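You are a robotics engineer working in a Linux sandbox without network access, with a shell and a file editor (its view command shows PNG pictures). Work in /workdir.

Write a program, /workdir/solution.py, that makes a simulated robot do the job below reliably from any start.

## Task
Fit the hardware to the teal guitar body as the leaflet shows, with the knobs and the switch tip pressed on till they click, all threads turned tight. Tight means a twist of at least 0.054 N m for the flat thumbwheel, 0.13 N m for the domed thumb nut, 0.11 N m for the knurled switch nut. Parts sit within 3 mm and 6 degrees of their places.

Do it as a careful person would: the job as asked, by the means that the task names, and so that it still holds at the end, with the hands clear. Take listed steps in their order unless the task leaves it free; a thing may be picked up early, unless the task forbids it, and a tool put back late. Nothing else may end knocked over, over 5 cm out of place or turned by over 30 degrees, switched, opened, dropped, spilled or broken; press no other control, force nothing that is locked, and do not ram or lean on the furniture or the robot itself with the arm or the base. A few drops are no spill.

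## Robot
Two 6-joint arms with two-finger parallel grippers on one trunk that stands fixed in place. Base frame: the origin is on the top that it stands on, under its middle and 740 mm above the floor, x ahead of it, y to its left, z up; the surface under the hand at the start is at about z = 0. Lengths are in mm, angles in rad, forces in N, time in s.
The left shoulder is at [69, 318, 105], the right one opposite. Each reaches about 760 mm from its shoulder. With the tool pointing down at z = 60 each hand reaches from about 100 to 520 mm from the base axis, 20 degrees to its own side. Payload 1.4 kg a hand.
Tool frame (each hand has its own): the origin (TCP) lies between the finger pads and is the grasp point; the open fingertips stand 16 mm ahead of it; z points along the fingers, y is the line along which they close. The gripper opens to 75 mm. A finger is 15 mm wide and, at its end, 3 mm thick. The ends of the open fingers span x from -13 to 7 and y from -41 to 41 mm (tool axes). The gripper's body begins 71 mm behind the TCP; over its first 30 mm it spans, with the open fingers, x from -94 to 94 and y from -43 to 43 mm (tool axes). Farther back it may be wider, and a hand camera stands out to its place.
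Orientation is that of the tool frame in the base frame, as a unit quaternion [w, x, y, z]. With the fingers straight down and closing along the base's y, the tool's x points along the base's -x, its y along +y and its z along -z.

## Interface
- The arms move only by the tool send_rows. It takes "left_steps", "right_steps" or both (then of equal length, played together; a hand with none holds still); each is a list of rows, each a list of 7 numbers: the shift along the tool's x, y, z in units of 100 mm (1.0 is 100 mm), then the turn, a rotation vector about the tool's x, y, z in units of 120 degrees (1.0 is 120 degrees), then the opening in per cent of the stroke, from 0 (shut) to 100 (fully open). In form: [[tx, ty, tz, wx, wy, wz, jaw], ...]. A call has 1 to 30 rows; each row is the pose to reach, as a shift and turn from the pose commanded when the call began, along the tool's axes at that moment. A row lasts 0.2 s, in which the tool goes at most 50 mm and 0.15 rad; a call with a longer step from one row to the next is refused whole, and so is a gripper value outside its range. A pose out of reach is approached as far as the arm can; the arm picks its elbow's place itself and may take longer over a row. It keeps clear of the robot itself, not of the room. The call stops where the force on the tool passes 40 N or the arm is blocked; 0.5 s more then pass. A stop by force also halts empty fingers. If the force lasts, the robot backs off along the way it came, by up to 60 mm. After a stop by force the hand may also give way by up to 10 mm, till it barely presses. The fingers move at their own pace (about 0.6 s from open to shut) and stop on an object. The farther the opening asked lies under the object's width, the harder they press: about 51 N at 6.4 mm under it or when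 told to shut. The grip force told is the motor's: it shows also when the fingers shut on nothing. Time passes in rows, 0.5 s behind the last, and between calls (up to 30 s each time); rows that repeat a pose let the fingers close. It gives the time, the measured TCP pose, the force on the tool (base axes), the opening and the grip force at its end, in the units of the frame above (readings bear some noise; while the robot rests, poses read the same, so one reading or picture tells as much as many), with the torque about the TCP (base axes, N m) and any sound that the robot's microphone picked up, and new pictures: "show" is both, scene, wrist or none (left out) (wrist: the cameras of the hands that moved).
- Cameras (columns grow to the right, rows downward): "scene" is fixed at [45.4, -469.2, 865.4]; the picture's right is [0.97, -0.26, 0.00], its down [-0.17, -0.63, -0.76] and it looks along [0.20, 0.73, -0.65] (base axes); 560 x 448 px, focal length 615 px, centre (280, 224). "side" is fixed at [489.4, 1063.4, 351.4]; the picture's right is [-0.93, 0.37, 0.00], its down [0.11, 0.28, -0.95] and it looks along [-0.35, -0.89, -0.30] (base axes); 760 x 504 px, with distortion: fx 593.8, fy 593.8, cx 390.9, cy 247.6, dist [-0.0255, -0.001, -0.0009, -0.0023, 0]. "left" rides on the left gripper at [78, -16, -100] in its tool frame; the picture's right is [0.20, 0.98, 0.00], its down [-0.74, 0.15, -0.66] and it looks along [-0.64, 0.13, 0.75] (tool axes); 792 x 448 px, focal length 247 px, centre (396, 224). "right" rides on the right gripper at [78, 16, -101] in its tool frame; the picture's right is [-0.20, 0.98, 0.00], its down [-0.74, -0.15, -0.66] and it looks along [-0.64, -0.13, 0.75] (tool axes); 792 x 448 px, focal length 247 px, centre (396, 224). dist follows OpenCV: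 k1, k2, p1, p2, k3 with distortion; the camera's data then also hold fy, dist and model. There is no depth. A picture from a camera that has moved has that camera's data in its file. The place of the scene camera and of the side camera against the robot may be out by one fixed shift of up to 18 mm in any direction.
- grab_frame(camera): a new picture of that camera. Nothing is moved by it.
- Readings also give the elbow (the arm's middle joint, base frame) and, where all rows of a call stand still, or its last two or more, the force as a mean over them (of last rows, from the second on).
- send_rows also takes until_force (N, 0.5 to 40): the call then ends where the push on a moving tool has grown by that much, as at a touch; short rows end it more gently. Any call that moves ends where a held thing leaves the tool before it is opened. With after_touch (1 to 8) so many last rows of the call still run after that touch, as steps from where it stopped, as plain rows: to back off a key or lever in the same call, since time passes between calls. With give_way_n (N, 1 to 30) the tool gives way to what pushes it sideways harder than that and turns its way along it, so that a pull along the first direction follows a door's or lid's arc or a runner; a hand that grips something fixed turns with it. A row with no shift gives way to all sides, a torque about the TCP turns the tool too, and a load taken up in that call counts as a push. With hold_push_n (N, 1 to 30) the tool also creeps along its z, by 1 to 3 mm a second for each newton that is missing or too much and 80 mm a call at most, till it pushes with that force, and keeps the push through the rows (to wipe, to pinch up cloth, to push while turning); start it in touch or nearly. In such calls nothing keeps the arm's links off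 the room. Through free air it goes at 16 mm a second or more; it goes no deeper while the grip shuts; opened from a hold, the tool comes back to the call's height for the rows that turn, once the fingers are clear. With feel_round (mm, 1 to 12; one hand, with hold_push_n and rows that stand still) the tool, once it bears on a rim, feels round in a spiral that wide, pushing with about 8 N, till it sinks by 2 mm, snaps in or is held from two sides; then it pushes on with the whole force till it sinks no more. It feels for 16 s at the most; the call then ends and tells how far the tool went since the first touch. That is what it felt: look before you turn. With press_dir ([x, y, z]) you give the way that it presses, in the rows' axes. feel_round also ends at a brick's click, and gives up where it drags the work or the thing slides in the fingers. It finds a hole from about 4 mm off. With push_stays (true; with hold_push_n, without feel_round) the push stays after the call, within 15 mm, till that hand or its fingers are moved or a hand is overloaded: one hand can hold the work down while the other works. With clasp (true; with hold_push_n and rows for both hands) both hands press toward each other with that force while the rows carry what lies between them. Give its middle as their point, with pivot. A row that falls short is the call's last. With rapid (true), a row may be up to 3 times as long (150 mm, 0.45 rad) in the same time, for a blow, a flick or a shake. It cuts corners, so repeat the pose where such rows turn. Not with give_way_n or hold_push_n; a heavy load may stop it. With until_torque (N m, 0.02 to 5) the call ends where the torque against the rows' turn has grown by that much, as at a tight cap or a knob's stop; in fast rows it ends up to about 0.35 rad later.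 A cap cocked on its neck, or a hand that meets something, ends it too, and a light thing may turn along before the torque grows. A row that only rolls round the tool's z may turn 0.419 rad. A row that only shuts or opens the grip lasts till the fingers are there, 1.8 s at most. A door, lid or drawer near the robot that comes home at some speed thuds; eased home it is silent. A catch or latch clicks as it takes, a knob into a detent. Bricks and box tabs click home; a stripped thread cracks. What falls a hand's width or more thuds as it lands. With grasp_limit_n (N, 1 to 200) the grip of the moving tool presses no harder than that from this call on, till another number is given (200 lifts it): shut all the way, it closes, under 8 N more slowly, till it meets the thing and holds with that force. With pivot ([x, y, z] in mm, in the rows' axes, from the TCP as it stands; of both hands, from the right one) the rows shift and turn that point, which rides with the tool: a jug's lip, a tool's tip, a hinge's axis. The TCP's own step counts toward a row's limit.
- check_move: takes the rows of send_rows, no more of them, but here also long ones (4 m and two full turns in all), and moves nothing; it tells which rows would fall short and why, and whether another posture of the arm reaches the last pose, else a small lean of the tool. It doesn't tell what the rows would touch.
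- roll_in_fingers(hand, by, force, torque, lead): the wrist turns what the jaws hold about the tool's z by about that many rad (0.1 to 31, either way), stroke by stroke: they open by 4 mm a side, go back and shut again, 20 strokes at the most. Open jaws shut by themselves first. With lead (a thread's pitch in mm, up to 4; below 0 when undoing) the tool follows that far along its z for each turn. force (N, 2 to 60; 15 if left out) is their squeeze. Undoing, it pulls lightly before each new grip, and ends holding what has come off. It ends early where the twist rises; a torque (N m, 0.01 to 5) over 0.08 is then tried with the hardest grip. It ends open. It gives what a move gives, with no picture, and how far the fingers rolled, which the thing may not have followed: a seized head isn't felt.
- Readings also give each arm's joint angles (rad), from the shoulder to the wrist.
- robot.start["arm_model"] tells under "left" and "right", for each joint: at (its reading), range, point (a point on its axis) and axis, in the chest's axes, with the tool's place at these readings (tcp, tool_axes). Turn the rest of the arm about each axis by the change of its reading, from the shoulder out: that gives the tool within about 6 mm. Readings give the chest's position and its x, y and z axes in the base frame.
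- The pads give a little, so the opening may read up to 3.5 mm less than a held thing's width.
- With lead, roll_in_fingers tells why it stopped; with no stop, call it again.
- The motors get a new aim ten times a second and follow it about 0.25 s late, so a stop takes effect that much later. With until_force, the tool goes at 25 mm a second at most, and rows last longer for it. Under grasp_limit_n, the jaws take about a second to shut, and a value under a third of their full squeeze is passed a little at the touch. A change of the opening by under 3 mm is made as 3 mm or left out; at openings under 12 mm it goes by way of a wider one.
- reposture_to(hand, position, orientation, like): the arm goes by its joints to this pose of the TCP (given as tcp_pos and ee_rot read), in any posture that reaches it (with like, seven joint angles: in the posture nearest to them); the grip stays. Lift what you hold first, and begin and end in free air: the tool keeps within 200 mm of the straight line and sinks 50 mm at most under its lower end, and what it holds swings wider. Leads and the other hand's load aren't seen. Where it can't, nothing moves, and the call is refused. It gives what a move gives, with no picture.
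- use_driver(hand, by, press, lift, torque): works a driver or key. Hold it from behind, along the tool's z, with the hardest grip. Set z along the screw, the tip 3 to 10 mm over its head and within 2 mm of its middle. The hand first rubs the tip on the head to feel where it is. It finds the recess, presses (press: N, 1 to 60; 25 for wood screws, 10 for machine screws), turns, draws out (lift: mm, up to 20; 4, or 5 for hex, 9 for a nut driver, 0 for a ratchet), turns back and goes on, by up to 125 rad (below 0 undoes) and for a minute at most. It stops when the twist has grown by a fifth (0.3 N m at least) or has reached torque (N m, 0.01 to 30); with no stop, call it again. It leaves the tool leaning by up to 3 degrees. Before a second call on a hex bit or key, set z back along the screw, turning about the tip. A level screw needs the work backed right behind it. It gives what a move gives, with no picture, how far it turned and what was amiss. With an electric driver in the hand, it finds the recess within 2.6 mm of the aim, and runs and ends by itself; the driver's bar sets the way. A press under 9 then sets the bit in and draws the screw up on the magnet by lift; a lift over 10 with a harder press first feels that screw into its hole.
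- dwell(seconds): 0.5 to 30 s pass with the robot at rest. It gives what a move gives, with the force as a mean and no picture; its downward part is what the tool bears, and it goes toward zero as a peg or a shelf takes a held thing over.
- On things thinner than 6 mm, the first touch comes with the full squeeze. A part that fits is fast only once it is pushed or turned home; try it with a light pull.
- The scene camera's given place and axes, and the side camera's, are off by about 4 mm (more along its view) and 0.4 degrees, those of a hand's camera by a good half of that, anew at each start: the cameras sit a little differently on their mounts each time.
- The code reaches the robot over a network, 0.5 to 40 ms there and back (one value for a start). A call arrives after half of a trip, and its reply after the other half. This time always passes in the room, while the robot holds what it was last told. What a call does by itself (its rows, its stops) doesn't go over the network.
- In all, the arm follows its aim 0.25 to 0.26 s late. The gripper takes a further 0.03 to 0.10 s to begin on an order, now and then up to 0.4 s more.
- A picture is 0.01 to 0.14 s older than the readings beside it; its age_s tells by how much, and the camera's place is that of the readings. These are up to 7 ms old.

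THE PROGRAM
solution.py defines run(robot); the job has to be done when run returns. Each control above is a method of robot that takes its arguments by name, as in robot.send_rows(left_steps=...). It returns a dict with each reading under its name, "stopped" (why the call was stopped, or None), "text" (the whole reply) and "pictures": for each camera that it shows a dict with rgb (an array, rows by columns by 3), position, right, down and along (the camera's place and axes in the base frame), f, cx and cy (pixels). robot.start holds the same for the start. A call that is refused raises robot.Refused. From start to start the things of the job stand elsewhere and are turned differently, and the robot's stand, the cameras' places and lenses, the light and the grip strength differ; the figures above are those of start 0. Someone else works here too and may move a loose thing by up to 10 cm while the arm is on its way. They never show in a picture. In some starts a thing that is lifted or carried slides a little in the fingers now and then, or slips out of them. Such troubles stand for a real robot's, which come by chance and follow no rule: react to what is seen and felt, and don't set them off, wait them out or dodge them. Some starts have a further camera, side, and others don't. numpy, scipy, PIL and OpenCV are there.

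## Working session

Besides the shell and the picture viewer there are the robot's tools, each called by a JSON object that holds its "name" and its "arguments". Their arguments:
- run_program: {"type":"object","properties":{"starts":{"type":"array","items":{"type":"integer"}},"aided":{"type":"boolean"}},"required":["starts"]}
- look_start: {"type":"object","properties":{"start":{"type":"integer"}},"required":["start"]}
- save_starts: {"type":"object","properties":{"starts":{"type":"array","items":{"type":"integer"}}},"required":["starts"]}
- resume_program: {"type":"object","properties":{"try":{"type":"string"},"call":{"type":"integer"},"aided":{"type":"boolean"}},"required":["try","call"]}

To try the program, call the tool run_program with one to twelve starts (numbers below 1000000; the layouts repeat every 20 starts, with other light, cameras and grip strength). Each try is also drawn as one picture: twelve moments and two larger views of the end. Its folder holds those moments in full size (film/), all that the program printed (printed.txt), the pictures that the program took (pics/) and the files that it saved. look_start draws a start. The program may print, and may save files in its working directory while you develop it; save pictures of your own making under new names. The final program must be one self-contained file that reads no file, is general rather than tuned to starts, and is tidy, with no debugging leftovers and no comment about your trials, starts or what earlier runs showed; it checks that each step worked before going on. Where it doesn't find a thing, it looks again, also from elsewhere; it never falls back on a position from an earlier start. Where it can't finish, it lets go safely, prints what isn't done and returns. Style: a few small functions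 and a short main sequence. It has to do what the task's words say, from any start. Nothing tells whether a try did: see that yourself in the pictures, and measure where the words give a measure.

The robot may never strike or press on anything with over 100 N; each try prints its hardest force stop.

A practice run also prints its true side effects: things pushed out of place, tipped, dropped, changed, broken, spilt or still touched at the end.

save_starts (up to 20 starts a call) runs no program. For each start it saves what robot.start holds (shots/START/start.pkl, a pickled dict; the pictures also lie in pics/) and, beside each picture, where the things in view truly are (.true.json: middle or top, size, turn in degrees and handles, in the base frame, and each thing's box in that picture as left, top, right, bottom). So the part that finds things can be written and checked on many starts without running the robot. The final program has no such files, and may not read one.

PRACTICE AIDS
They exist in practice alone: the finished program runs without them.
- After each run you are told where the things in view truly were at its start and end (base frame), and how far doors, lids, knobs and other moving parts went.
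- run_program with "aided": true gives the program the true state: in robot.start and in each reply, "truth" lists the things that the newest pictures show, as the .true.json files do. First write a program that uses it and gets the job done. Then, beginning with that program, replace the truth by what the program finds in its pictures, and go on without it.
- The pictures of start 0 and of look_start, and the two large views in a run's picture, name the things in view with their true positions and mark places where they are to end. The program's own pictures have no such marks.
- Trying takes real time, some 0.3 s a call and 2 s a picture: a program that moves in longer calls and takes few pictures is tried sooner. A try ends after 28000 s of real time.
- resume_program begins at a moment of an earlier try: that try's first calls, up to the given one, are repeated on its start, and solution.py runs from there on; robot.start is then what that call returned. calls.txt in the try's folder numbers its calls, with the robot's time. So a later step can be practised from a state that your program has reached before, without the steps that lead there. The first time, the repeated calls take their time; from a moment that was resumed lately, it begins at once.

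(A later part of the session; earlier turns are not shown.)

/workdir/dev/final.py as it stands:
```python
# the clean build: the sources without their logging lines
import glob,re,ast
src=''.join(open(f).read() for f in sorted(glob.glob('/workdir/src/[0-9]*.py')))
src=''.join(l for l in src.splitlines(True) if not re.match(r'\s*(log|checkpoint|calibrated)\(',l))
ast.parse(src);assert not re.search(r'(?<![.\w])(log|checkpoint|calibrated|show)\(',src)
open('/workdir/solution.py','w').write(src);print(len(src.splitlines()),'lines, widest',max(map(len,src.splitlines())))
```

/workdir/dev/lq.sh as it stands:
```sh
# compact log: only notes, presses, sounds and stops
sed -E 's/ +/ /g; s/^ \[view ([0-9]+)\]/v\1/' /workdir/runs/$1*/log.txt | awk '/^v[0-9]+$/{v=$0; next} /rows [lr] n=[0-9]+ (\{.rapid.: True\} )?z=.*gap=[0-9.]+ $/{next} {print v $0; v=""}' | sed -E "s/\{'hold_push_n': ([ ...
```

```bash
cd /workdir/runs; grep -l "leant on" 060_*/* 2>/dev/null | head; grep -h "heard:.*pop" 060_*/*.txt | head; ls 060_start462; cd ../dev; bash sm.sh 060_start462 | head -80
```

```text
060_start444/solution.py
060_start445/solution.py
060_start448/solution.py
060_start450/solution.py
060_start451/solution.py
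060_start455/solution.py
060_start456/solution.py
060_start459/solution.py
060_start460/solution.py
060_start461/solution.py
cal.pkl
calls.txt
ck0069.pkl
ck0112.pkl
ck0163.pkl
ck0182.pkl
ck0198.pkl
ck0247.pkl
ck0263.pkl
ck0277.pkl
ck0293.pkl
ck0333.pkl
ck0383.pkl
ck0563.pkl
ck0632.pkl
ck0672.pkl
ck0688.pkl
ck0728.pkl
ck0743.pkl
ck0784.pkl
ck0860.pkl
ck0901.pkl
ck0917.pkl
ck0958.pkl
ck0974.pkl
ck0994.pkl
ck1014.pkl
ck1032.pkl
ck1115.pkl
ck1131.pkl
ck1212.pkl
ck1227.pkl
ck1247.pkl
ck1267.pkl
ck1297.pkl
ck1311.pkl
ck1330.pkl
ck1344.pkl
ck1364.pkl
ck1368.pkl
ck1370.pkl
ck1372.pkl
ck1374.pkl
ck1376.pkl
film
film.png
log.txt
pics
printed.txt
solution.py
start.pkl
v001.pkl
v001.png
v002.pkl
v002.png
v003.pkl
v003.png
v004.pkl
v004.png
v005.pkl
v005.png
v006.pkl
v006.png
v007.pkl
v007.png
v008.pkl
v008.png
v009.pkl
v009.png
v010.pkl
v010.png
v011.pkl
v011.png
v012.pkl
v012.png
v013.pkl
v013.png
v014.pkl
v014.png
v015.pkl
v015.png
v016.pkl
v016.png
v017.pkl
v017.png
v018.pkl
v018.png
v019.pkl
v019.png
v020.pkl
v020.png
v021.pkl
v021.png
v022.pkl
v022.png
v023.pkl
v023.png
v024.pkl
v024.png
v025.pkl
v025.png
v026.pkl
v026.png
v027.pkl
v027.png
v028.pkl
v028.png
v029.pkl
v029.png
v030.pkl
v030.png
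v031.pkl
v031.png
v032.pkl
v032.png
v033.pkl
v033.png
v034.pkl
v034.png
v035.pkl
v035.png
v036.pkl
v036.png
v037.pkl
v037.png
v038.pkl
v038.png
v039.pkl
v039.png
v040.pkl
v040.png
v041.pkl
v041.png
v042.pkl
v042.png
v043.pkl
v043.png
v044.pkl
v044.png
v045.pkl
v045.png
v046.pkl
v046.png
v047.pkl
v047.png
v048.pkl
v048.png
v049.pkl
v049.png
v050.pkl
v050.png
v051.pkl
v051.png
v052.pkl
v052.png
v053.pkl
v053.png
v054.pkl
v054.png
v055.pkl
v055.png
v056.pkl
v056.png
v057.pkl
v057.png
v058.pkl
v058.png
v059.pkl
v059.png
v060.pkl
v060.png
v061.pkl
v061.png
v062.pkl
v062.png
v063.pkl
v063.png
v064.pkl
v064.png
v065.pkl
v065.png
v066.pkl
v066.png
v067.pkl
v067.png
v068.pkl
v068.png
v069.pkl
v069.png
v070.pkl
v070.png
v071.pkl
v071.png
v072.pkl
v072.png
v073.pkl
v073.png
v074.pkl
v074.png
v075.pkl
v075.png
v076.pkl
v076.png
v077.pkl
v077.png
v078.pkl
v078.png
v079.pkl
v079.png
v080.pkl
v080.png
v081.pkl
v081.png
v082.pkl
v082.png
v083.pkl
v083.png
v084.pkl
v084.png
v085.pkl
v085.png
v086.pkl
v086.png
v087.pkl
v087.png
v088.pkl
v088.png
v089.pkl
v089.png
v090.pkl
v090.png
v091.pkl
v091.png
v092.pkl
v092.png
v093.pkl
v093.png
v094.pkl
v094.png
v095.pkl
v095.png
v096.pkl
v096.png
v097.pkl
v097.png
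v098.pkl
v098.png
v099.pkl
v099.png
v100.pkl
v100.png
v101.pkl
v101.png
v102.pkl
v102.png
v103.pkl
v103.png
v104.pkl
v104.png
v105.pkl
v105.png
v106.pkl
v106.png
v107.pkl
v107.png
v108.pkl
v108.png
v109.pkl
v109.png
v110.pkl
v110.png
v111.pkl
v111.png
v112.pkl
v112.png
v113.pkl
v113.png
v114.pkl
v114.png
v115.pkl
v115.png
v116.pkl
v116.png
v117.pkl
v117.png
v118.pkl
v118.png
v119.pkl
v119.png
v120.pkl
v120.png
v121.pkl
v121.png
v122.pkl
v122.png
v123.pkl
v123.png
v124.pkl
v124.png
v125.pkl
v125.png
v126.pkl
v126.png
v127.pkl
v127.png
v128.pkl
v128.png
v129.pkl
v129.png
v130.pkl
v130.png
v131.pkl
v131.png
v132.pkl
v132.png
v133.pkl
v133.png
v134.pkl
v134.png
v135.pkl
v135.png
v136.pkl
v136.png
v137.pkl
v137.png
v138.pkl
v138.png
v139.pkl
v139.png
v140.pkl
v140.png
v141.pkl
v141.png
v142.pkl
v142.png
v143.pkl
v143.png
v144.pkl
v144.png
v145.pkl
v145.png
v146.pkl
v146.png
v147.pkl
v147.png
v148.pkl
v148.png
v149.pkl
v149.png
v150.pkl
v150.png
v151.pkl
v151.png
v152.pkl
v152.png
v153.pkl
v153.png
v154.pkl
v154.png
v155.pkl
v155.png
v156.pkl
v156.png
v157.pkl
v157.png
v158.pkl
v158.png
v159.pkl
v159.png
v160.pkl
v160.png
v161.pkl
v161.png
v162.pkl
v162.png
v163.pkl
v163.png
v164.pkl
v164.png
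v165.pkl
v165.png
v166.pkl
v166.png
v167.pkl
v167.png
v168.pkl
v168.png
v169.pkl
v169.png
v170.pkl
v170.png
v171.pkl
v171.png
v172.pkl
v172.png
v173.pkl
v173.png
v174.pkl
v174.png
v175.pkl
v175.png
v176.pkl
v176.png
v177.pkl
v177.png
v178.pkl
v178.png
v179.pkl
v179.png
v180.pkl
v180.png
v181.pkl
v181.png
v182.pkl
v182.png
v183.pkl
v183.png
v184.pkl
v184.png
v185.pkl
v185.png
v186.pkl
v186.png
v187.pkl
v187.png
v188.pkl
v188.png
v189.pkl
v189.png
v190.pkl
v190.png
v191.pkl
v191.png
v192.pkl
v192.png
v193.pkl
v193.png
v194.pkl
v194.png
v195.pkl
v195.png
v196.pkl
v196.png
v197.pkl
v197.png
v198.pkl
v198.png
v199.pkl
v199.png
v200.pkl
v200.png
v201.pkl
v201.png
v202.pkl
v202.png
v203.pkl
v203.png
v204.pkl
v204.png
v205.pkl
v205.png
v206.pkl
v206.png
v207.pkl
v207.png
v208.pkl
v208.png
v209.pkl
v209.png
v210.pkl
v210.png
v211.pkl
v211.png
v212.pkl
v212.png
v213.pkl
v213.png
v214.pkl
v214.png
v215.pkl
v215.png
v216.pkl
v216.png
v217.pkl
v217.png
v218.pkl
v218.png
v219.pkl
v219.png
v220.pkl
v220.png
v221.pkl
v221.png
v222.pkl
v222.png
v223.pkl
v223.png
v224.pkl
v224.png
v225.pkl
v225.png
v226.pkl
v226.png
v227.pkl
v227.png
v228.pkl
v228.png
v229.pkl
v229.png
v230.pkl
v230.png
v231.pkl
v231.png
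v232.pkl
v232.png
v233.pkl
v233.png
v234.pkl
v234.png
v235.pkl
v235.png
v236.pkl
v236.png
v237.pkl
v237.png
v238.pkl
v238.png
v239.pkl
v239.png
v240.pkl
v240.png
v241.pkl
v241.png
v242.pkl
v242.png
v243.pkl
v243.png
v244.pkl
v244.png
v245.pkl
v245.png
v246.pkl
v246.png
v247.pkl
v247.png
v248.pkl
v248.png
v249.pkl
v249.png
v250.pkl
v250.png
v251.pkl
v251.png
v252.pkl
v252.png
v253.pkl
v253.png
v254.pkl
v254.png
v255.pkl
v255.png
v256.pkl
v256.png
v257.pkl
v257.png
v258.pkl
v258.png
v259.pkl
v259.png
v260.pkl
v260.png
v261.pkl
v261.png
v262.pkl
v262.png
v263.pkl
v263.png
v264.pkl
v264.png
v265.pkl
v265.png
v266.pkl
v266.png
v267.pkl
v267.png
v268.pkl
v268.png
v269.pkl
v269.png
v270.pkl
v270.png
v271.pkl
v271.png
v272.pkl
v272.png
v273.pkl
v273.png

42:69 0 jack plate r0 . . AT(-0.3 0.7 0.3) AT(0.3 -1.9 0.7) AT(-0.2 -0.9 0.7) AT(-0.1 -0.7 0.7) AT(-0.1 -0.2 -8.5) sits 0.97@-11.9 
104:163 1 gold pickup r0 . AT(0.5 -0.3 -7.5) sits 0.93@-12.0 
130:198 2 black pickup r0 . . AT(1.1 -0.4 -8.2) sits 0.88@-11.6 
161:263 3 washer r0 . AT(0.1 0.2 4.7) sits 0.84@0.4 
185:293 4 thumbwheel r0 . . AT(0.2 -0.1 14.3) tight@1086 sits 0.69@2.7 
246:383 5 thumbwheel r0 . . AT(1.8 0.6 23.2) AT(0.7 0.2 22.6) AT(-0.6 0.4 18.1) tight@1084 sits 0.73@2.5 
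323:632 6 ring r0 . . AT(0.3 -0.6 3.6) sits 0.96@0.9 
353:688 7 ring r0 . . AT(0.3 0.4 1.9) sits 0.97@0.9 
381:743 8 switch nut r0 . . AT(0.1 0.1 9.8) pull(8.77>8.91) tight@2051 sits 0.88@5.2 
461:860 9 tailpiece r0 . . AT(0.9 -0.3 15.9) sits 0.87@1.1 
492:917 10 bridge r0 . . AT(0.6 0.6 18.0) sits 0.81@8.5 
523:974 11 switch tip r0 . AT(-0.1 0.5 23.4) snap [553 the right hand stopped in row 1 (right hand): the force on t] r0 sits 0.85@16.5 
558:1014 12 domed nut l0 . AT(0.6 -0.6 20.1) pull(19.4>19.4) tight@2069 sits 0.90@15.3 
637:1115 13 domed nut r0 . AT(0.3 -0.1 20.8) pull(20.18>20.21) tight@2071 sits 0.80@15.6 
713:1212 14 orange knob l0 . AT(0.2 0.1 6.2) snap sits 0.97@1.4 
744:1247 15 orange knob l0 . AT(-0.1 1.5 12.7) AT(0.7 -0.5 6.4) snap sits 0.96@1.3 
785:1297 16 black knob l0 . AT(-0.4 -0.6 5.2) snap sits 0.94@1.4 
814:1330 17 black knob l0 . AT(0.6 0.6 5.8) snap sits 0.93@2.1 
845:1364 0 jack plate r0 sits 0.94@-11.6 
850:1368 1 gold pickup r0 sits 0.89@-11.4 
855:1370 2 black pickup r0 sits 0.81@-11.2 
860:1372 6 ring r0 sits 0.96@0.8 
865:1374 7 ring r0 sits 0.97@0.9 
870:1376 10 bridge r0 sits 0.83@7.8
```

```bash
cd /workdir; python3 dev/final.py; sed -n 1,420p solution.py
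```

```text
1658 lines, widest 122
"""Fit the hardware to the teal guitar body, in the order of the leaflet.

Everything is measured with the hand cameras, by fitting the outlines of known
shapes to the edges in a picture. Lengths are in mm and angles in degrees.
"""
import contextlib
import functools
import itertools
import re
from dataclasses import dataclass, field, replace

import cv2
import numpy as np
from scipy import fft

inv, norm, rad = np.linalg.inv, np.linalg.norm, np.radians


class Trouble(Exception):
    """A step did not work out."""


class Cramped(Trouble):
    """The robot is in its own way."""


class Lost(Exception):
    """The job cannot be finished."""


# ------------------------------------------------------------------ poses

def twist(x):
    """The pose for a shift and a rotation vector (rad)."""
    pose = np.eye(4)
    pose[:3, :3], pose[:3, 3] = cv2.Rodrigues(np.array(x[3:], float))[0], x[:3]
    return pose


def untwist(pose):
    return np.r_[pose[:3, 3], cv2.Rodrigues(np.ascontiguousarray(pose[:3, :3]))[0].ravel()]


def shift(x=0.0, y=0.0, z=0.0):
    return twist([x, y, z, 0, 0, 0])


def turn(degrees, axis=(0, 0, 1)):
    return twist([0, 0, 0, *rad(degrees) * np.array(axis, float)])


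def apply(pose, points):
    return np.asarray(points) @ pose[:3, :3].T + pose[:3, 3]


def bearing(vector):
    return np.degrees(np.arctan2(vector[1], vector[0]))


def tilt(pose):
    """The angle between a pose's z axis and the vertical."""
    return np.degrees(np.arccos(min(1.0, abs(pose[2, 2]))))


def spread(x, y, z, lean, yaw):
    """Standard deviations of a pose."""
    return np.r_[x, y, z, rad([lean, lean, yaw])]


def span(reach, step=0.5):
    return np.arange(-reach, reach + step / 2, step)


def upright(pose):
    return shift(*pose[:3, 3]) @ turn(bearing(pose[:3, 0]))


def leant(degrees):
    """A hand's pose, tipped back toward its camera."""
    return turn(-degrees, (0, 1, 0))


def pointed(hand, way, degrees):
    """A hand's pose, leant about the fingertips so that they point a way."""
    heading = rad(bearing(way))
    return shift(*hand[:3, 3]) @ turn(degrees, (np.sin(heading), -np.cos(heading), 0)) @ shift(*-hand[:3, 3]) @ hand


def poised(hand, height):
    """A hand's pose, raised a little and then drawn back along its fingers."""
    return shift(z=6) @ hand @ shift(z=height - 6)


def line(start, end, step, angle):
    """Poses from one to another, in even steps no longer than so many mm and rad."""
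    move = untwist(inv(start) @ end)
    count = int(max(norm(move[:3]) / step, norm(move[3:]) / angle)) + 1
    return [start @ twist(move * k / count) for k in range(1, count + 1)]


# ------------------------------------------------------------------ shapes
# A shape is a list of convex point sets: solids, and flat marks such as holes.
# A part stands on its origin, with its long side along x.

def disc(radius, z, x=0.0, y=0.0):
    angle = rad(np.arange(0, 360, 12))
    return np.c_[x + radius * np.cos(angle), y + radius * np.sin(angle), np.full(30, z)]


def plate(length, width, z, corner=0.0, x=0.0, y=0.0):
    angle = rad(np.arange(7.5, 360, 15))
    rim = np.c_[np.cos(angle), np.sin(angle)]
    rim = np.sign(rim) * [length / 2 - corner, width / 2 - corner] + corner * rim / rim.max()
    return np.c_[rim + [x, y], np.full(24, z)]


def lathe(profile, x=0.0, y=0.0):
    return np.vstack([disc(radius, z, x, y) for radius, z in profile])


def bar(length, width, foot, top, corner=0.0, bevel=0.0, x=0.0, y=0.0):
    return np.vstack([plate(length - 2 * cut, width - 2 * cut, z, max(corner - cut, 0), x, y)
                      for cut, z in ((0, foot), (0, top - bevel), (bevel, top))])


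def peg(radius, foot, top, x, y):
    return lathe([(radius, foot), (radius, top - 1), (radius - 0.8, top)], x, y)


# A hand's frame lies between the fingertips, with z up the fingers and x away from the camera.
TCP = shift(z=15) @ turn(180, (0, 1, 0))
FINGER_CUTS = [(-6.1, 5.6, -0.1, 3.1, 1.0), (-5.9, 24.7, 0.4, 5.8, 22.9), (-6.2, 76.7, 4.3, 28.8, 79.0)]
GRIPPER = [(x, y, z) for x, z in ((-94, 86), (0, 86), (38, 86), (76, 86), (94, 86), (0, 125), (44, 125), (44, 170))
           for y in span(45, 15)]


def fingers(gap):
    """The lower and upper halves of both fingers."""
    cuts = [np.array([[front, gap / 2 + inner, z], [front, gap / 2 + outer, z], [back, gap / 2 + inner, z]])
            for front, back, inner, outer, z in FINGER_CUTS]
    return [np.vstack(cuts[k:k + 2]) * [1, side, 1] for side in (1, -1) for k in (0, 1)]


def hand_points(gap):
    """Points along the edges of the fingers, and of the gripper's body behind them."""
    corners = np.reshape([(x, side * (gap / 2 + y), z) for side in (1, -1) for front, back, inner, outer, z in FINGER_CUTS
                          for x, y in ((front, inner), (front, outer), (back, inner))], (2, 3, 3, 3))
    edges = [corners[:, k] + share * (corners[:, k + 1] - corners[:, k]) for k in (0, 1) for share in np.arange(8) / 8]
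    return np.vstack([np.reshape(edges, (-1, 3)), GRIPPER])


# The body's origin is on its top, in the middle of the cavity next to the bridge.
# Its edge is rounded off beyond the outline of the flat top.
BODY_HEIGHT, BODY_ROUNDING = 44.0, 5.0
BODY_OUTLINE = np.float32([
    (-80.2, 153.1), (-104.7, 140.2), (-122.5, 123.8), (-134.9, 104.3), (-141.8, 82.3), (-143, 59.6), (-138.5, 36.4),
    (-128.9, 11.4), (-98.7, -46.1), (-95.2, -56.5), (-93, -68.3), (-93.6, -81.4), (-98.2, -96.6), (-112, -129.9),
    (-116.1, -149.2), (-115.6, -165.1), (-111.4, -181.2), (-104.6, -193.7), (-95.2, -202.1), (-88.1, -203.8),
    (-79.3, -201.1), (-72, -193.7), (-65.9, -182.4), (-55.4, -156), (-49.7, -148.9), (-45.1, -146.6),
    (-37.5, -148.9), (-24.6, -160), (-13.7, -163.3), (-1.9, -163.4), (27.8, -159.9), (44.8, -161.2), (49.2, -162.4),
    (56.3, -174.2), (61.2, -187.7), (70.6, -227.5), (75.7, -239), (86.3, -248.2), (93.1, -250.3), (100.7, -248.7),
    (104.6, -245.4), (112.8, -234.5), (119.2, -214.9), (121.9, -190.8), (120.3, -167.5), (114.8, -144.4),
    (99.6, -104), (95.2, -86.4), (95, -71.2), (97.9, -56.8), (104.1, -40.6), (128.7, 7.4), (137.4, 29.7),
    (142.8, 51.2), (144.5, 71.9), (143, 91.4), (138.6, 105.5), (132.8, 111.9), (126.7, 113.2), (101.8, 107),
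    (90.1, 105.7), (76.6, 108.3), (63.3, 116), (52.1, 125.5), (32.9, 143.8), (22.4, 152), (11.9, 157.7),
    (-0.5, 161.6), (-24.5, 163.7), (-52.3, 160.9)])
LEAFLET_FOOT = shift(168, 335, -BODY_HEIGHT)
BRIDGE_CAVITY, NECK_CAVITY, JACK_CAVITY, SWITCH = (0, 0), (0, -76), (-78, -32), (72, -90)
POSTS, STUDS = [(-37, 46), (37, 46)], [(-41, 88), (41, 88)]
NECK_POTS, TAIL_POTS = [(-110, 26), (-80, 58)], [(-116, 84), (-82, 122)]
POTS = NECK_POTS + TAIL_POTS
CAVITIES = [plate(71.4, 39.4, 0, 0, *BRIDGE_CAVITY), plate(71.4, 39.4, 0, 0, *NECK_CAVITY),
            plate(19.4, 41.4, 0, 0, *JACK_CAVITY), plate(44, 45.2, 0, 0, 0, -135.7)]
PEGS = ([peg(1.9, 1.9, 22.7, *at) for at in POSTS] + [lathe([(5.1, 0), (5.1, 1.9)], *at) for at in POSTS]
        + [peg(2.9, 2, 11.8, *at) for at in POTS] + [lathe([(4.7, 0), (4.7, 2)], *at) for at in POTS]
        + [peg(2.8, 0, 21.6, *at) for at in STUDS] + [peg(5.7, 0, 11, *SWITCH), peg(1.8, 11, 26.4, *SWITCH)])


# Least and most brightness, warmth and greenness of a finish, against the bench round it.
GOLD, CHROME = ((-9, -9, 0.07), (9, 9, 9)), ((-1, -9, -9), (9, -0.02, 0.04))
BLACK, CREAM = ((-9, -9, -9), (-0.2, 0.12, 0.05)), ((0.15, -9, -9), (9, 0.07, 0.09))
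ORANGE, MIXED = ((-0.5, 0.3, -9), (9, 9, 9)), ((-9, -9, -9), (9, 9, 9))


@dataclass(eq=False)
class Kind:
    """A kind of part."""
    name: str
    size: tuple     # length, width and height
    finish: tuple
    solids: list    # the outlines that a camera can rely on
    marks: list     # holes and other flat outlines on them
    face: list      # its level outlines as seen from above, all at about one height
    grip: float = 0             # the height at which the fingertips hold it
    tipped: float = 0           # how far it has fallen over
    topple: tuple = (70,)       # tilts that topple it if it is small, the surest first
    least_score: float = 0.5    # for being known again after a fall

    shape = property(lambda self: self.solids + self.marks)
    round = property(lambda self: self.size[0] == self.size[1])
    small = property(lambda self: self.size[0] < 40)

    def footprint(self, margin=0.0, z=0.0):
        length, width = np.add(self.size[:2], 2 * margin)
        return plate(length, width, z, width / 2 if self.round else max(margin, 0) + 2)

    def volume(self):
        return np.vstack([self.footprint(), self.footprint(0, self.size[2])])

    def on_edge(self):
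        """Poses on an edge from which it topples toward standing: over an end if it is small, else over a side."""
        on_side = turn(min(bearing(self.size[:0:-1]) + 14, 66), (1, 0, 0))
        poses = [turn(degrees, (0, 1, 0)) for degrees in self.topple] if self.small else [on_side]
        return [shift(z=-apply(pose, self.volume())[:, 2].min()) @ pose for pose in poses]


def poles(z):
    return [disc(2.6, z, x, y) for x in range(-25, 26, 10) for y in (-9, 9)]


def holes(radius, z, apart):
    return [disc(radius, z, x) for x in (-apart / 2, apart / 2)]


def knob(name, finish):
    return Kind(name, (23.6, 23.6, 16), finish, [lathe([(11.8, 0), (11.8, 13), (11.4, 15)])], [disc(7.1, 16)],
                [disc(11.6, 15), disc(7.1, 15)])


BOBBINS = [bar(68, 18.6, 2.5, 25.3, 8.7, 0.5, 0, y) for y in (-9.2, 9.2)]
JACK = Kind('jack plate', (55, 28, 18), CHROME, [bar(55, 27.5, 12, 14.5, 12.3, 0.6), plate(54, 26.5, 14.5, 11.8)],
            [disc(3, 18)], [plate(55, 27.3, 14.3, 12.3), disc(3, 14.3)], grip=10)
GOLD_PICKUP = Kind('gold pickup', (70, 38, 26), GOLD, [bar(70, 37.8, 0, 25, 2.6, 1.5)], poles(25.3),
                   [plate(69, 37, 25, 2), *poles(25)], grip=14)
BLACK_PICKUP = Kind('black pickup', (70, 38, 26), BLACK, [bar(69.6, 37.6, 0, 2.5, 1.5), *BOBBINS], poles(25.7),
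                    [plate(68, 37, 25.4, 8.7), *poles(25.4)], grip=14)
WASHER = Kind('washer', (34, 34, 4), CREAM, [lathe([(17.1, 0), (17.1, 4)])], [disc(6.2, 4)], [disc(17, 4), disc(6.2, 4)])
WHEEL = Kind('thumbwheel', (21, 21, 6), GOLD, [lathe([(10.6, 0), (10.6, 5.2), (10, 5.8)])],
             [disc(2.2, 5.8), disc(10.3, 5.7)], [disc(10.5, 5.6), disc(2.1, 5.6)])
RING = Kind('ring', (90, 48, 8), CREAM, [bar(90, 47.8, 0, 7.6, 1.3)], [plate(71.5, 39.3, 7.6)],
            [plate(90, 48, 7.6, 1.3), plate(71.5, 39.3, 7.6)])
NUT = Kind('switch nut', (19.5, 19.5, 6), BLACK, [lathe([(9.7, 0), (9.7, 5.8)])], [], [disc(9.7, 3), disc(5.6, 3)])
TAILPIECE = Kind('tailpiece', (102, 18, 14), CHROME, [bar(102, 18, 11.5, 14, 7, 2.4)], holes(3.3, 14, 82),
                 [plate(101, 17, 13.5, 7), *holes(3.3, 13.5, 82)])
BRIDGE = Kind('bridge', (90, 14, 13), GOLD, [bar(90, 13.8, 0, 10, 6, 1)], holes(2.3, 10, 74),
              [plate(90, 14, 10, 6), *holes(2.3, 10, 74)])
TIP = Kind('switch tip', (10.4, 10.4, 16), CREAM, [lathe([(5.2, 0), (5.2, 13.2), (3.5, 16)])], [], [disc(5.2, 13)])
DOME = Kind('domed nut', (18, 18, 13), CHROME,
            [lathe([(9, 0), (9, 9.3)]), lathe([(9, 9.3), (8, 10.6), (5.5, 12), (0.5, 13)])], [], [disc(9, 9.5)],
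            least_score=0.67)
ORANGE_KNOB, BLACK_KNOB = knob('orange knob', ORANGE), knob('black knob', BLACK)


def fallen(kind, degrees, solids=None, marks=(), **changes):
    """The kind of thing that a part is when it has fallen over."""
    solids, rest = solids or kind.solids, turn(-degrees, (0, 1, 0) if kind.small else (1, 0, 0))
    corners = apply(rest, np.vstack(solids))
    length, width, height = size = tuple(np.ceil(np.ptp(corners, axis=0) - 0.1))
    rest = shift(*-corners.min(0) - [length / 2, width / 2, 0]) @ rest
    solids, marks = ([apply(rest, points) for points in shape] for shape in (solids, marks))
    widest = height / 2 if kind.small and degrees < 180 else height
    face = [plate(length, width, widest, width / 2 if length == width else 2), *marks]
    grip = 0 if kind.small else height / 2 - 1
    return replace(kind, size=size, solids=solids, marks=marks, face=face, grip=grip, tipped=degrees, **changes)


FALLEN = [fallen(JACK, 67, [*JACK.solids, bar(40.7, 18.7, 0, 12, 1)], finish=MIXED),
          fallen(GOLD_PICKUP, 90), fallen(GOLD_PICKUP, 180),
          fallen(BLACK_PICKUP, 90, finish=MIXED), fallen(BLACK_PICKUP, 180, finish=GOLD),
          fallen(TAILPIECE, 90, [bar(102, 18, 0, 14, 7, 2.4)]), fallen(BRIDGE, 90, [*BRIDGE.solids, bar(62, 7, 10, 13)]),
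          *[fallen(kind, 90) for kind in (WHEEL, TIP, ORANGE_KNOB, BLACK_KNOB)],
          fallen(TIP, 180, marks=[disc(2, 0)]), fallen(DOME, 90, finish=MIXED, least_score=0.42),
          fallen(DOME, 180, [lathe([(9, 0), (9, 1)]), disc(0.1, 13)], [disc(2.9, 0)], finish=MIXED, topple=(77, 74, 70)),
          *[fallen(kind, 180, marks=[disc(3.1, 0)]) for kind in (ORANGE_KNOB, BLACK_KNOB)]]


@dataclass(eq=False)
class Step:
    """A part and its place on the body."""
    kind: Kind
    at: tuple
    entry: float        # the height of its foot where it meets its peg or rim
    seat: float         # and where it is home
    yaw: float = 0
    torque: float = 0   # N m that make its thread tight
    clicks: bool = False

    starts_on_top = property(lambda self: self.kind in (NUT, DOME))

    def pose(self, height):
        return shift(*self.at, height) @ turn(self.yaw)


LEAFLET = [Step(JACK, JACK_CAVITY, 0, -12.3, yaw=90), Step(GOLD_PICKUP, BRIDGE_CAVITY, 0, -12.5),
           Step(BLACK_PICKUP, NECK_CAVITY, 0, -12.5),
           Step(WASHER, SWITCH, 11, 0), *[Step(WHEEL, at, 22.7, 1.9, torque=0.054) for at in POSTS],
           *[Step(RING, at, 10, 0) for at in (BRIDGE_CAVITY, NECK_CAVITY)],
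           Step(NUT, SWITCH, 11, 4, torque=0.11), Step(TAILPIECE, (0, 88), 21.6, 0), Step(BRIDGE, (0, 46), 22.7, 7.7),
           Step(TIP, SWITCH, 26.4, 15, clicks=True), *[Step(DOME, at, 21.6, 14, torque=0.13) for at in STUDS],
           *[Step(ORANGE_KNOB, at, 11.8, 1, clicks=True) for at in NECK_POTS],
           *[Step(BLACK_KNOB, at, 11.8, 1, clicks=True) for at in TAIL_POTS]]
# Nothing but their weight holds these parts, so later steps may have knocked them off.
CHECKED_AGAIN = [step for step in LEAFLET if step.kind in (JACK, GOLD_PICKUP, BLACK_PICKUP, RING, BRIDGE)]
KINDS = list({step.kind: None for step in LEAFLET})


def rests_of(kind):
    """A kind of part, upright and in the other ways in which it can lie."""
    return [other for other in KINDS + FALLEN if other.name == kind.name]


# ------------------------------------------------------------------ fitting shapes to pictures

def teal(colour):
    return (colour[..., 1] - colour[..., 0]) / (colour[..., 1] + colour[..., 0] + 20)


def sample(image, pixels):
    grid = np.asarray(pixels, np.float32).reshape(-1, np.shape(pixels)[-2], 2)
    values = cv2.remap(image, grid, None, cv2.INTER_LINEAR, borderMode=cv2.BORDER_REPLICATE)
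    return values.reshape(np.shape(pixels)[:-1] + image.shape[2:])


def tones(colour):
    """Brightness, warmth (red to blue) and greenness of colours, as logarithms."""
    mix = np.float32([[0.3, 0.5, 0.2], [1, 0, -1], [-0.5, 1, -0.5]])
    return np.log(colour + np.float32(12)) @ mix.T


def grain(image, faint):
    """The direction of the edges in an image, as complex numbers of twice its angle and a size up to 1."""
    down, across = (cv2.Sobel(image, cv2.CV_32F, *order, scale=1 / 8).reshape(*image.shape[:2], -1)
                    for order in ((0, 1), (1, 0)))
    return ((across + 1j * down) ** 2).sum(2) / ((across ** 2 + down ** 2).sum(2) + faint ** 2)


def colour_grain(image):
    return grain(tones(image) * np.float32([1, 1.5, 1.5]), 0.025)


@dataclass
class Fit:
    pose: np.ndarray        # in the camera's frame
    weight: np.ndarray      # what the edges tell about a twist of that pose
    edges: int              # points of the outline that lie on an edge
    support: float          # their share of the visible outline


class View:
    """A picture of a hand camera, with the pose of the camera."""

    def __init__(self, picture, arm):
        self.image = cv2.GaussianBlur(picture['rgb'].astype(np.float32), (0, 0), 0.6)
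        self.focal, self.centre = picture['f'], np.array([picture['cx'], picture['cy']]) - 0.5
        self.joints, self.gap, self.camera = arm.joints, arm.gap, arm.hand @ arm.mount
        self.hidden = np.zeros(self.image.shape[:2], np.uint8)
        self.hidden[300:, 170:620] = 1
        self.hide(fingers(self.gap), inv(arm.mount))

    def grain(self):
        lines = colour_grain(self.image)
        return np.dstack([lines.real, lines.imag])

    def bench_tones(self):
        colours = tones(self.image[:200:4, ::4]).reshape(-1, 3)
        wooden = (colours[:, 1] > 0.1) & (colours[:, 2] < 0.1)
        return np.median(colours[wooden] if wooden.any() else colours, axis=0)

    def project(self, pose, points):
        points = apply(pose, points)
        return points[..., :2] / np.maximum(points[..., 2:], 5) * self.focal + self.centre

    def hull(self, pose, points):
        return cv2.convexHull(np.round(self.project(pose, points)).astype(np.int32))

    def hide(self, shape, pose):
        for solid in shape:
            cv2.fillConvexPoly(self.hidden, self.hull(pose, solid), 1)
            cv2.polylines(self.hidden, [self.hull(pose, solid)], True, 1, 5)

    def shows(self, pixels):
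        inside = ((pixels > 3) & (pixels < np.array(self.hidden.shape[::-1]) - 4)).all(-1)
        column, row = np.moveaxis(np.where(inside[..., None], pixels + 0.5, 0).astype(int), -1, 0)
        return inside & (self.hidden[row, column] == 0)

    def rim(self, pose):
        """Points at which the sight passes over the body's far edge, and their outward normals in the picture."""
        sides = np.roll(BODY_OUTLINE, -1, 0) - BODY_OUTLINE
        k, share = np.array([(k, at / length) for k, length in enumerate(norm(sides, axis=1))
                             for at in np.arange(1.5, length, 3)]).T
        along = np.c_[sides, 0 * sides[:, 0]][k.astype(int)]
        centres = np.c_[BODY_OUTLINE[k.astype(int)], 0 * k - BODY_ROUNDING - 0.25] + share[:, None] * along
        outward = np.cross(along, inv(pose)[:3, 3] - centres)
        outward /= norm(outward, axis=1)[:, None]
        points, normals = centres + BODY_ROUNDING * outward, outward @ pose[:2, :3].T
        far = (outward[:, 2] > 0.05) & (apply(pose, points)[:, 2] > 30)
        return np.c_[points, normals / norm(normals, axis=1)[:, None], 0 * k][far]

    def outline(self, shape, pose, screens=(), of_body=False):
        """Visible points on a shape's outlines, and their outward normals in the picture."""
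        heights = np.full(self.hidden.shape, -1e3, np.float32)
        for solid in sorted([*shape, *screens], key=lambda points: points[:, 2].max()):
            if np.ptp(solid[:, 2]) > 0 and apply(pose, solid)[:, 2].min() > 10:
                cv2.fillConvexPoly(heights, self.hull(pose, solid), solid[:, 2].max())
        found = [self.rim(pose) if of_body else np.zeros((0, 6))]
        for solid in shape:
            if apply(pose, solid)[:, 2].min() > 10:
                pixels = self.project(pose, solid)
                start = cv2.convexHull(pixels.astype(np.float32), returnPoints=False).ravel()
                end = np.roll(start, -1)
                side = pixels[end] - pixels[start]
                length = norm(side, axis=1) + 1e-9
                along = np.arange(1, min(length.sum(), 3000), 2.0)
                k = np.searchsorted(np.cumsum(length), along)
                share = 1 - (np.cumsum(length)[k] - along) / length[k]
                points = solid[start[k]] + share[:, None] * (solid[end[k]] - solid[start[k]])
                normals = side[k, ::-1] * [1, -1] / length[k, None]
                found.append(np.c_[points, normals, np.full(len(k), solid[:, 2].max())])
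```

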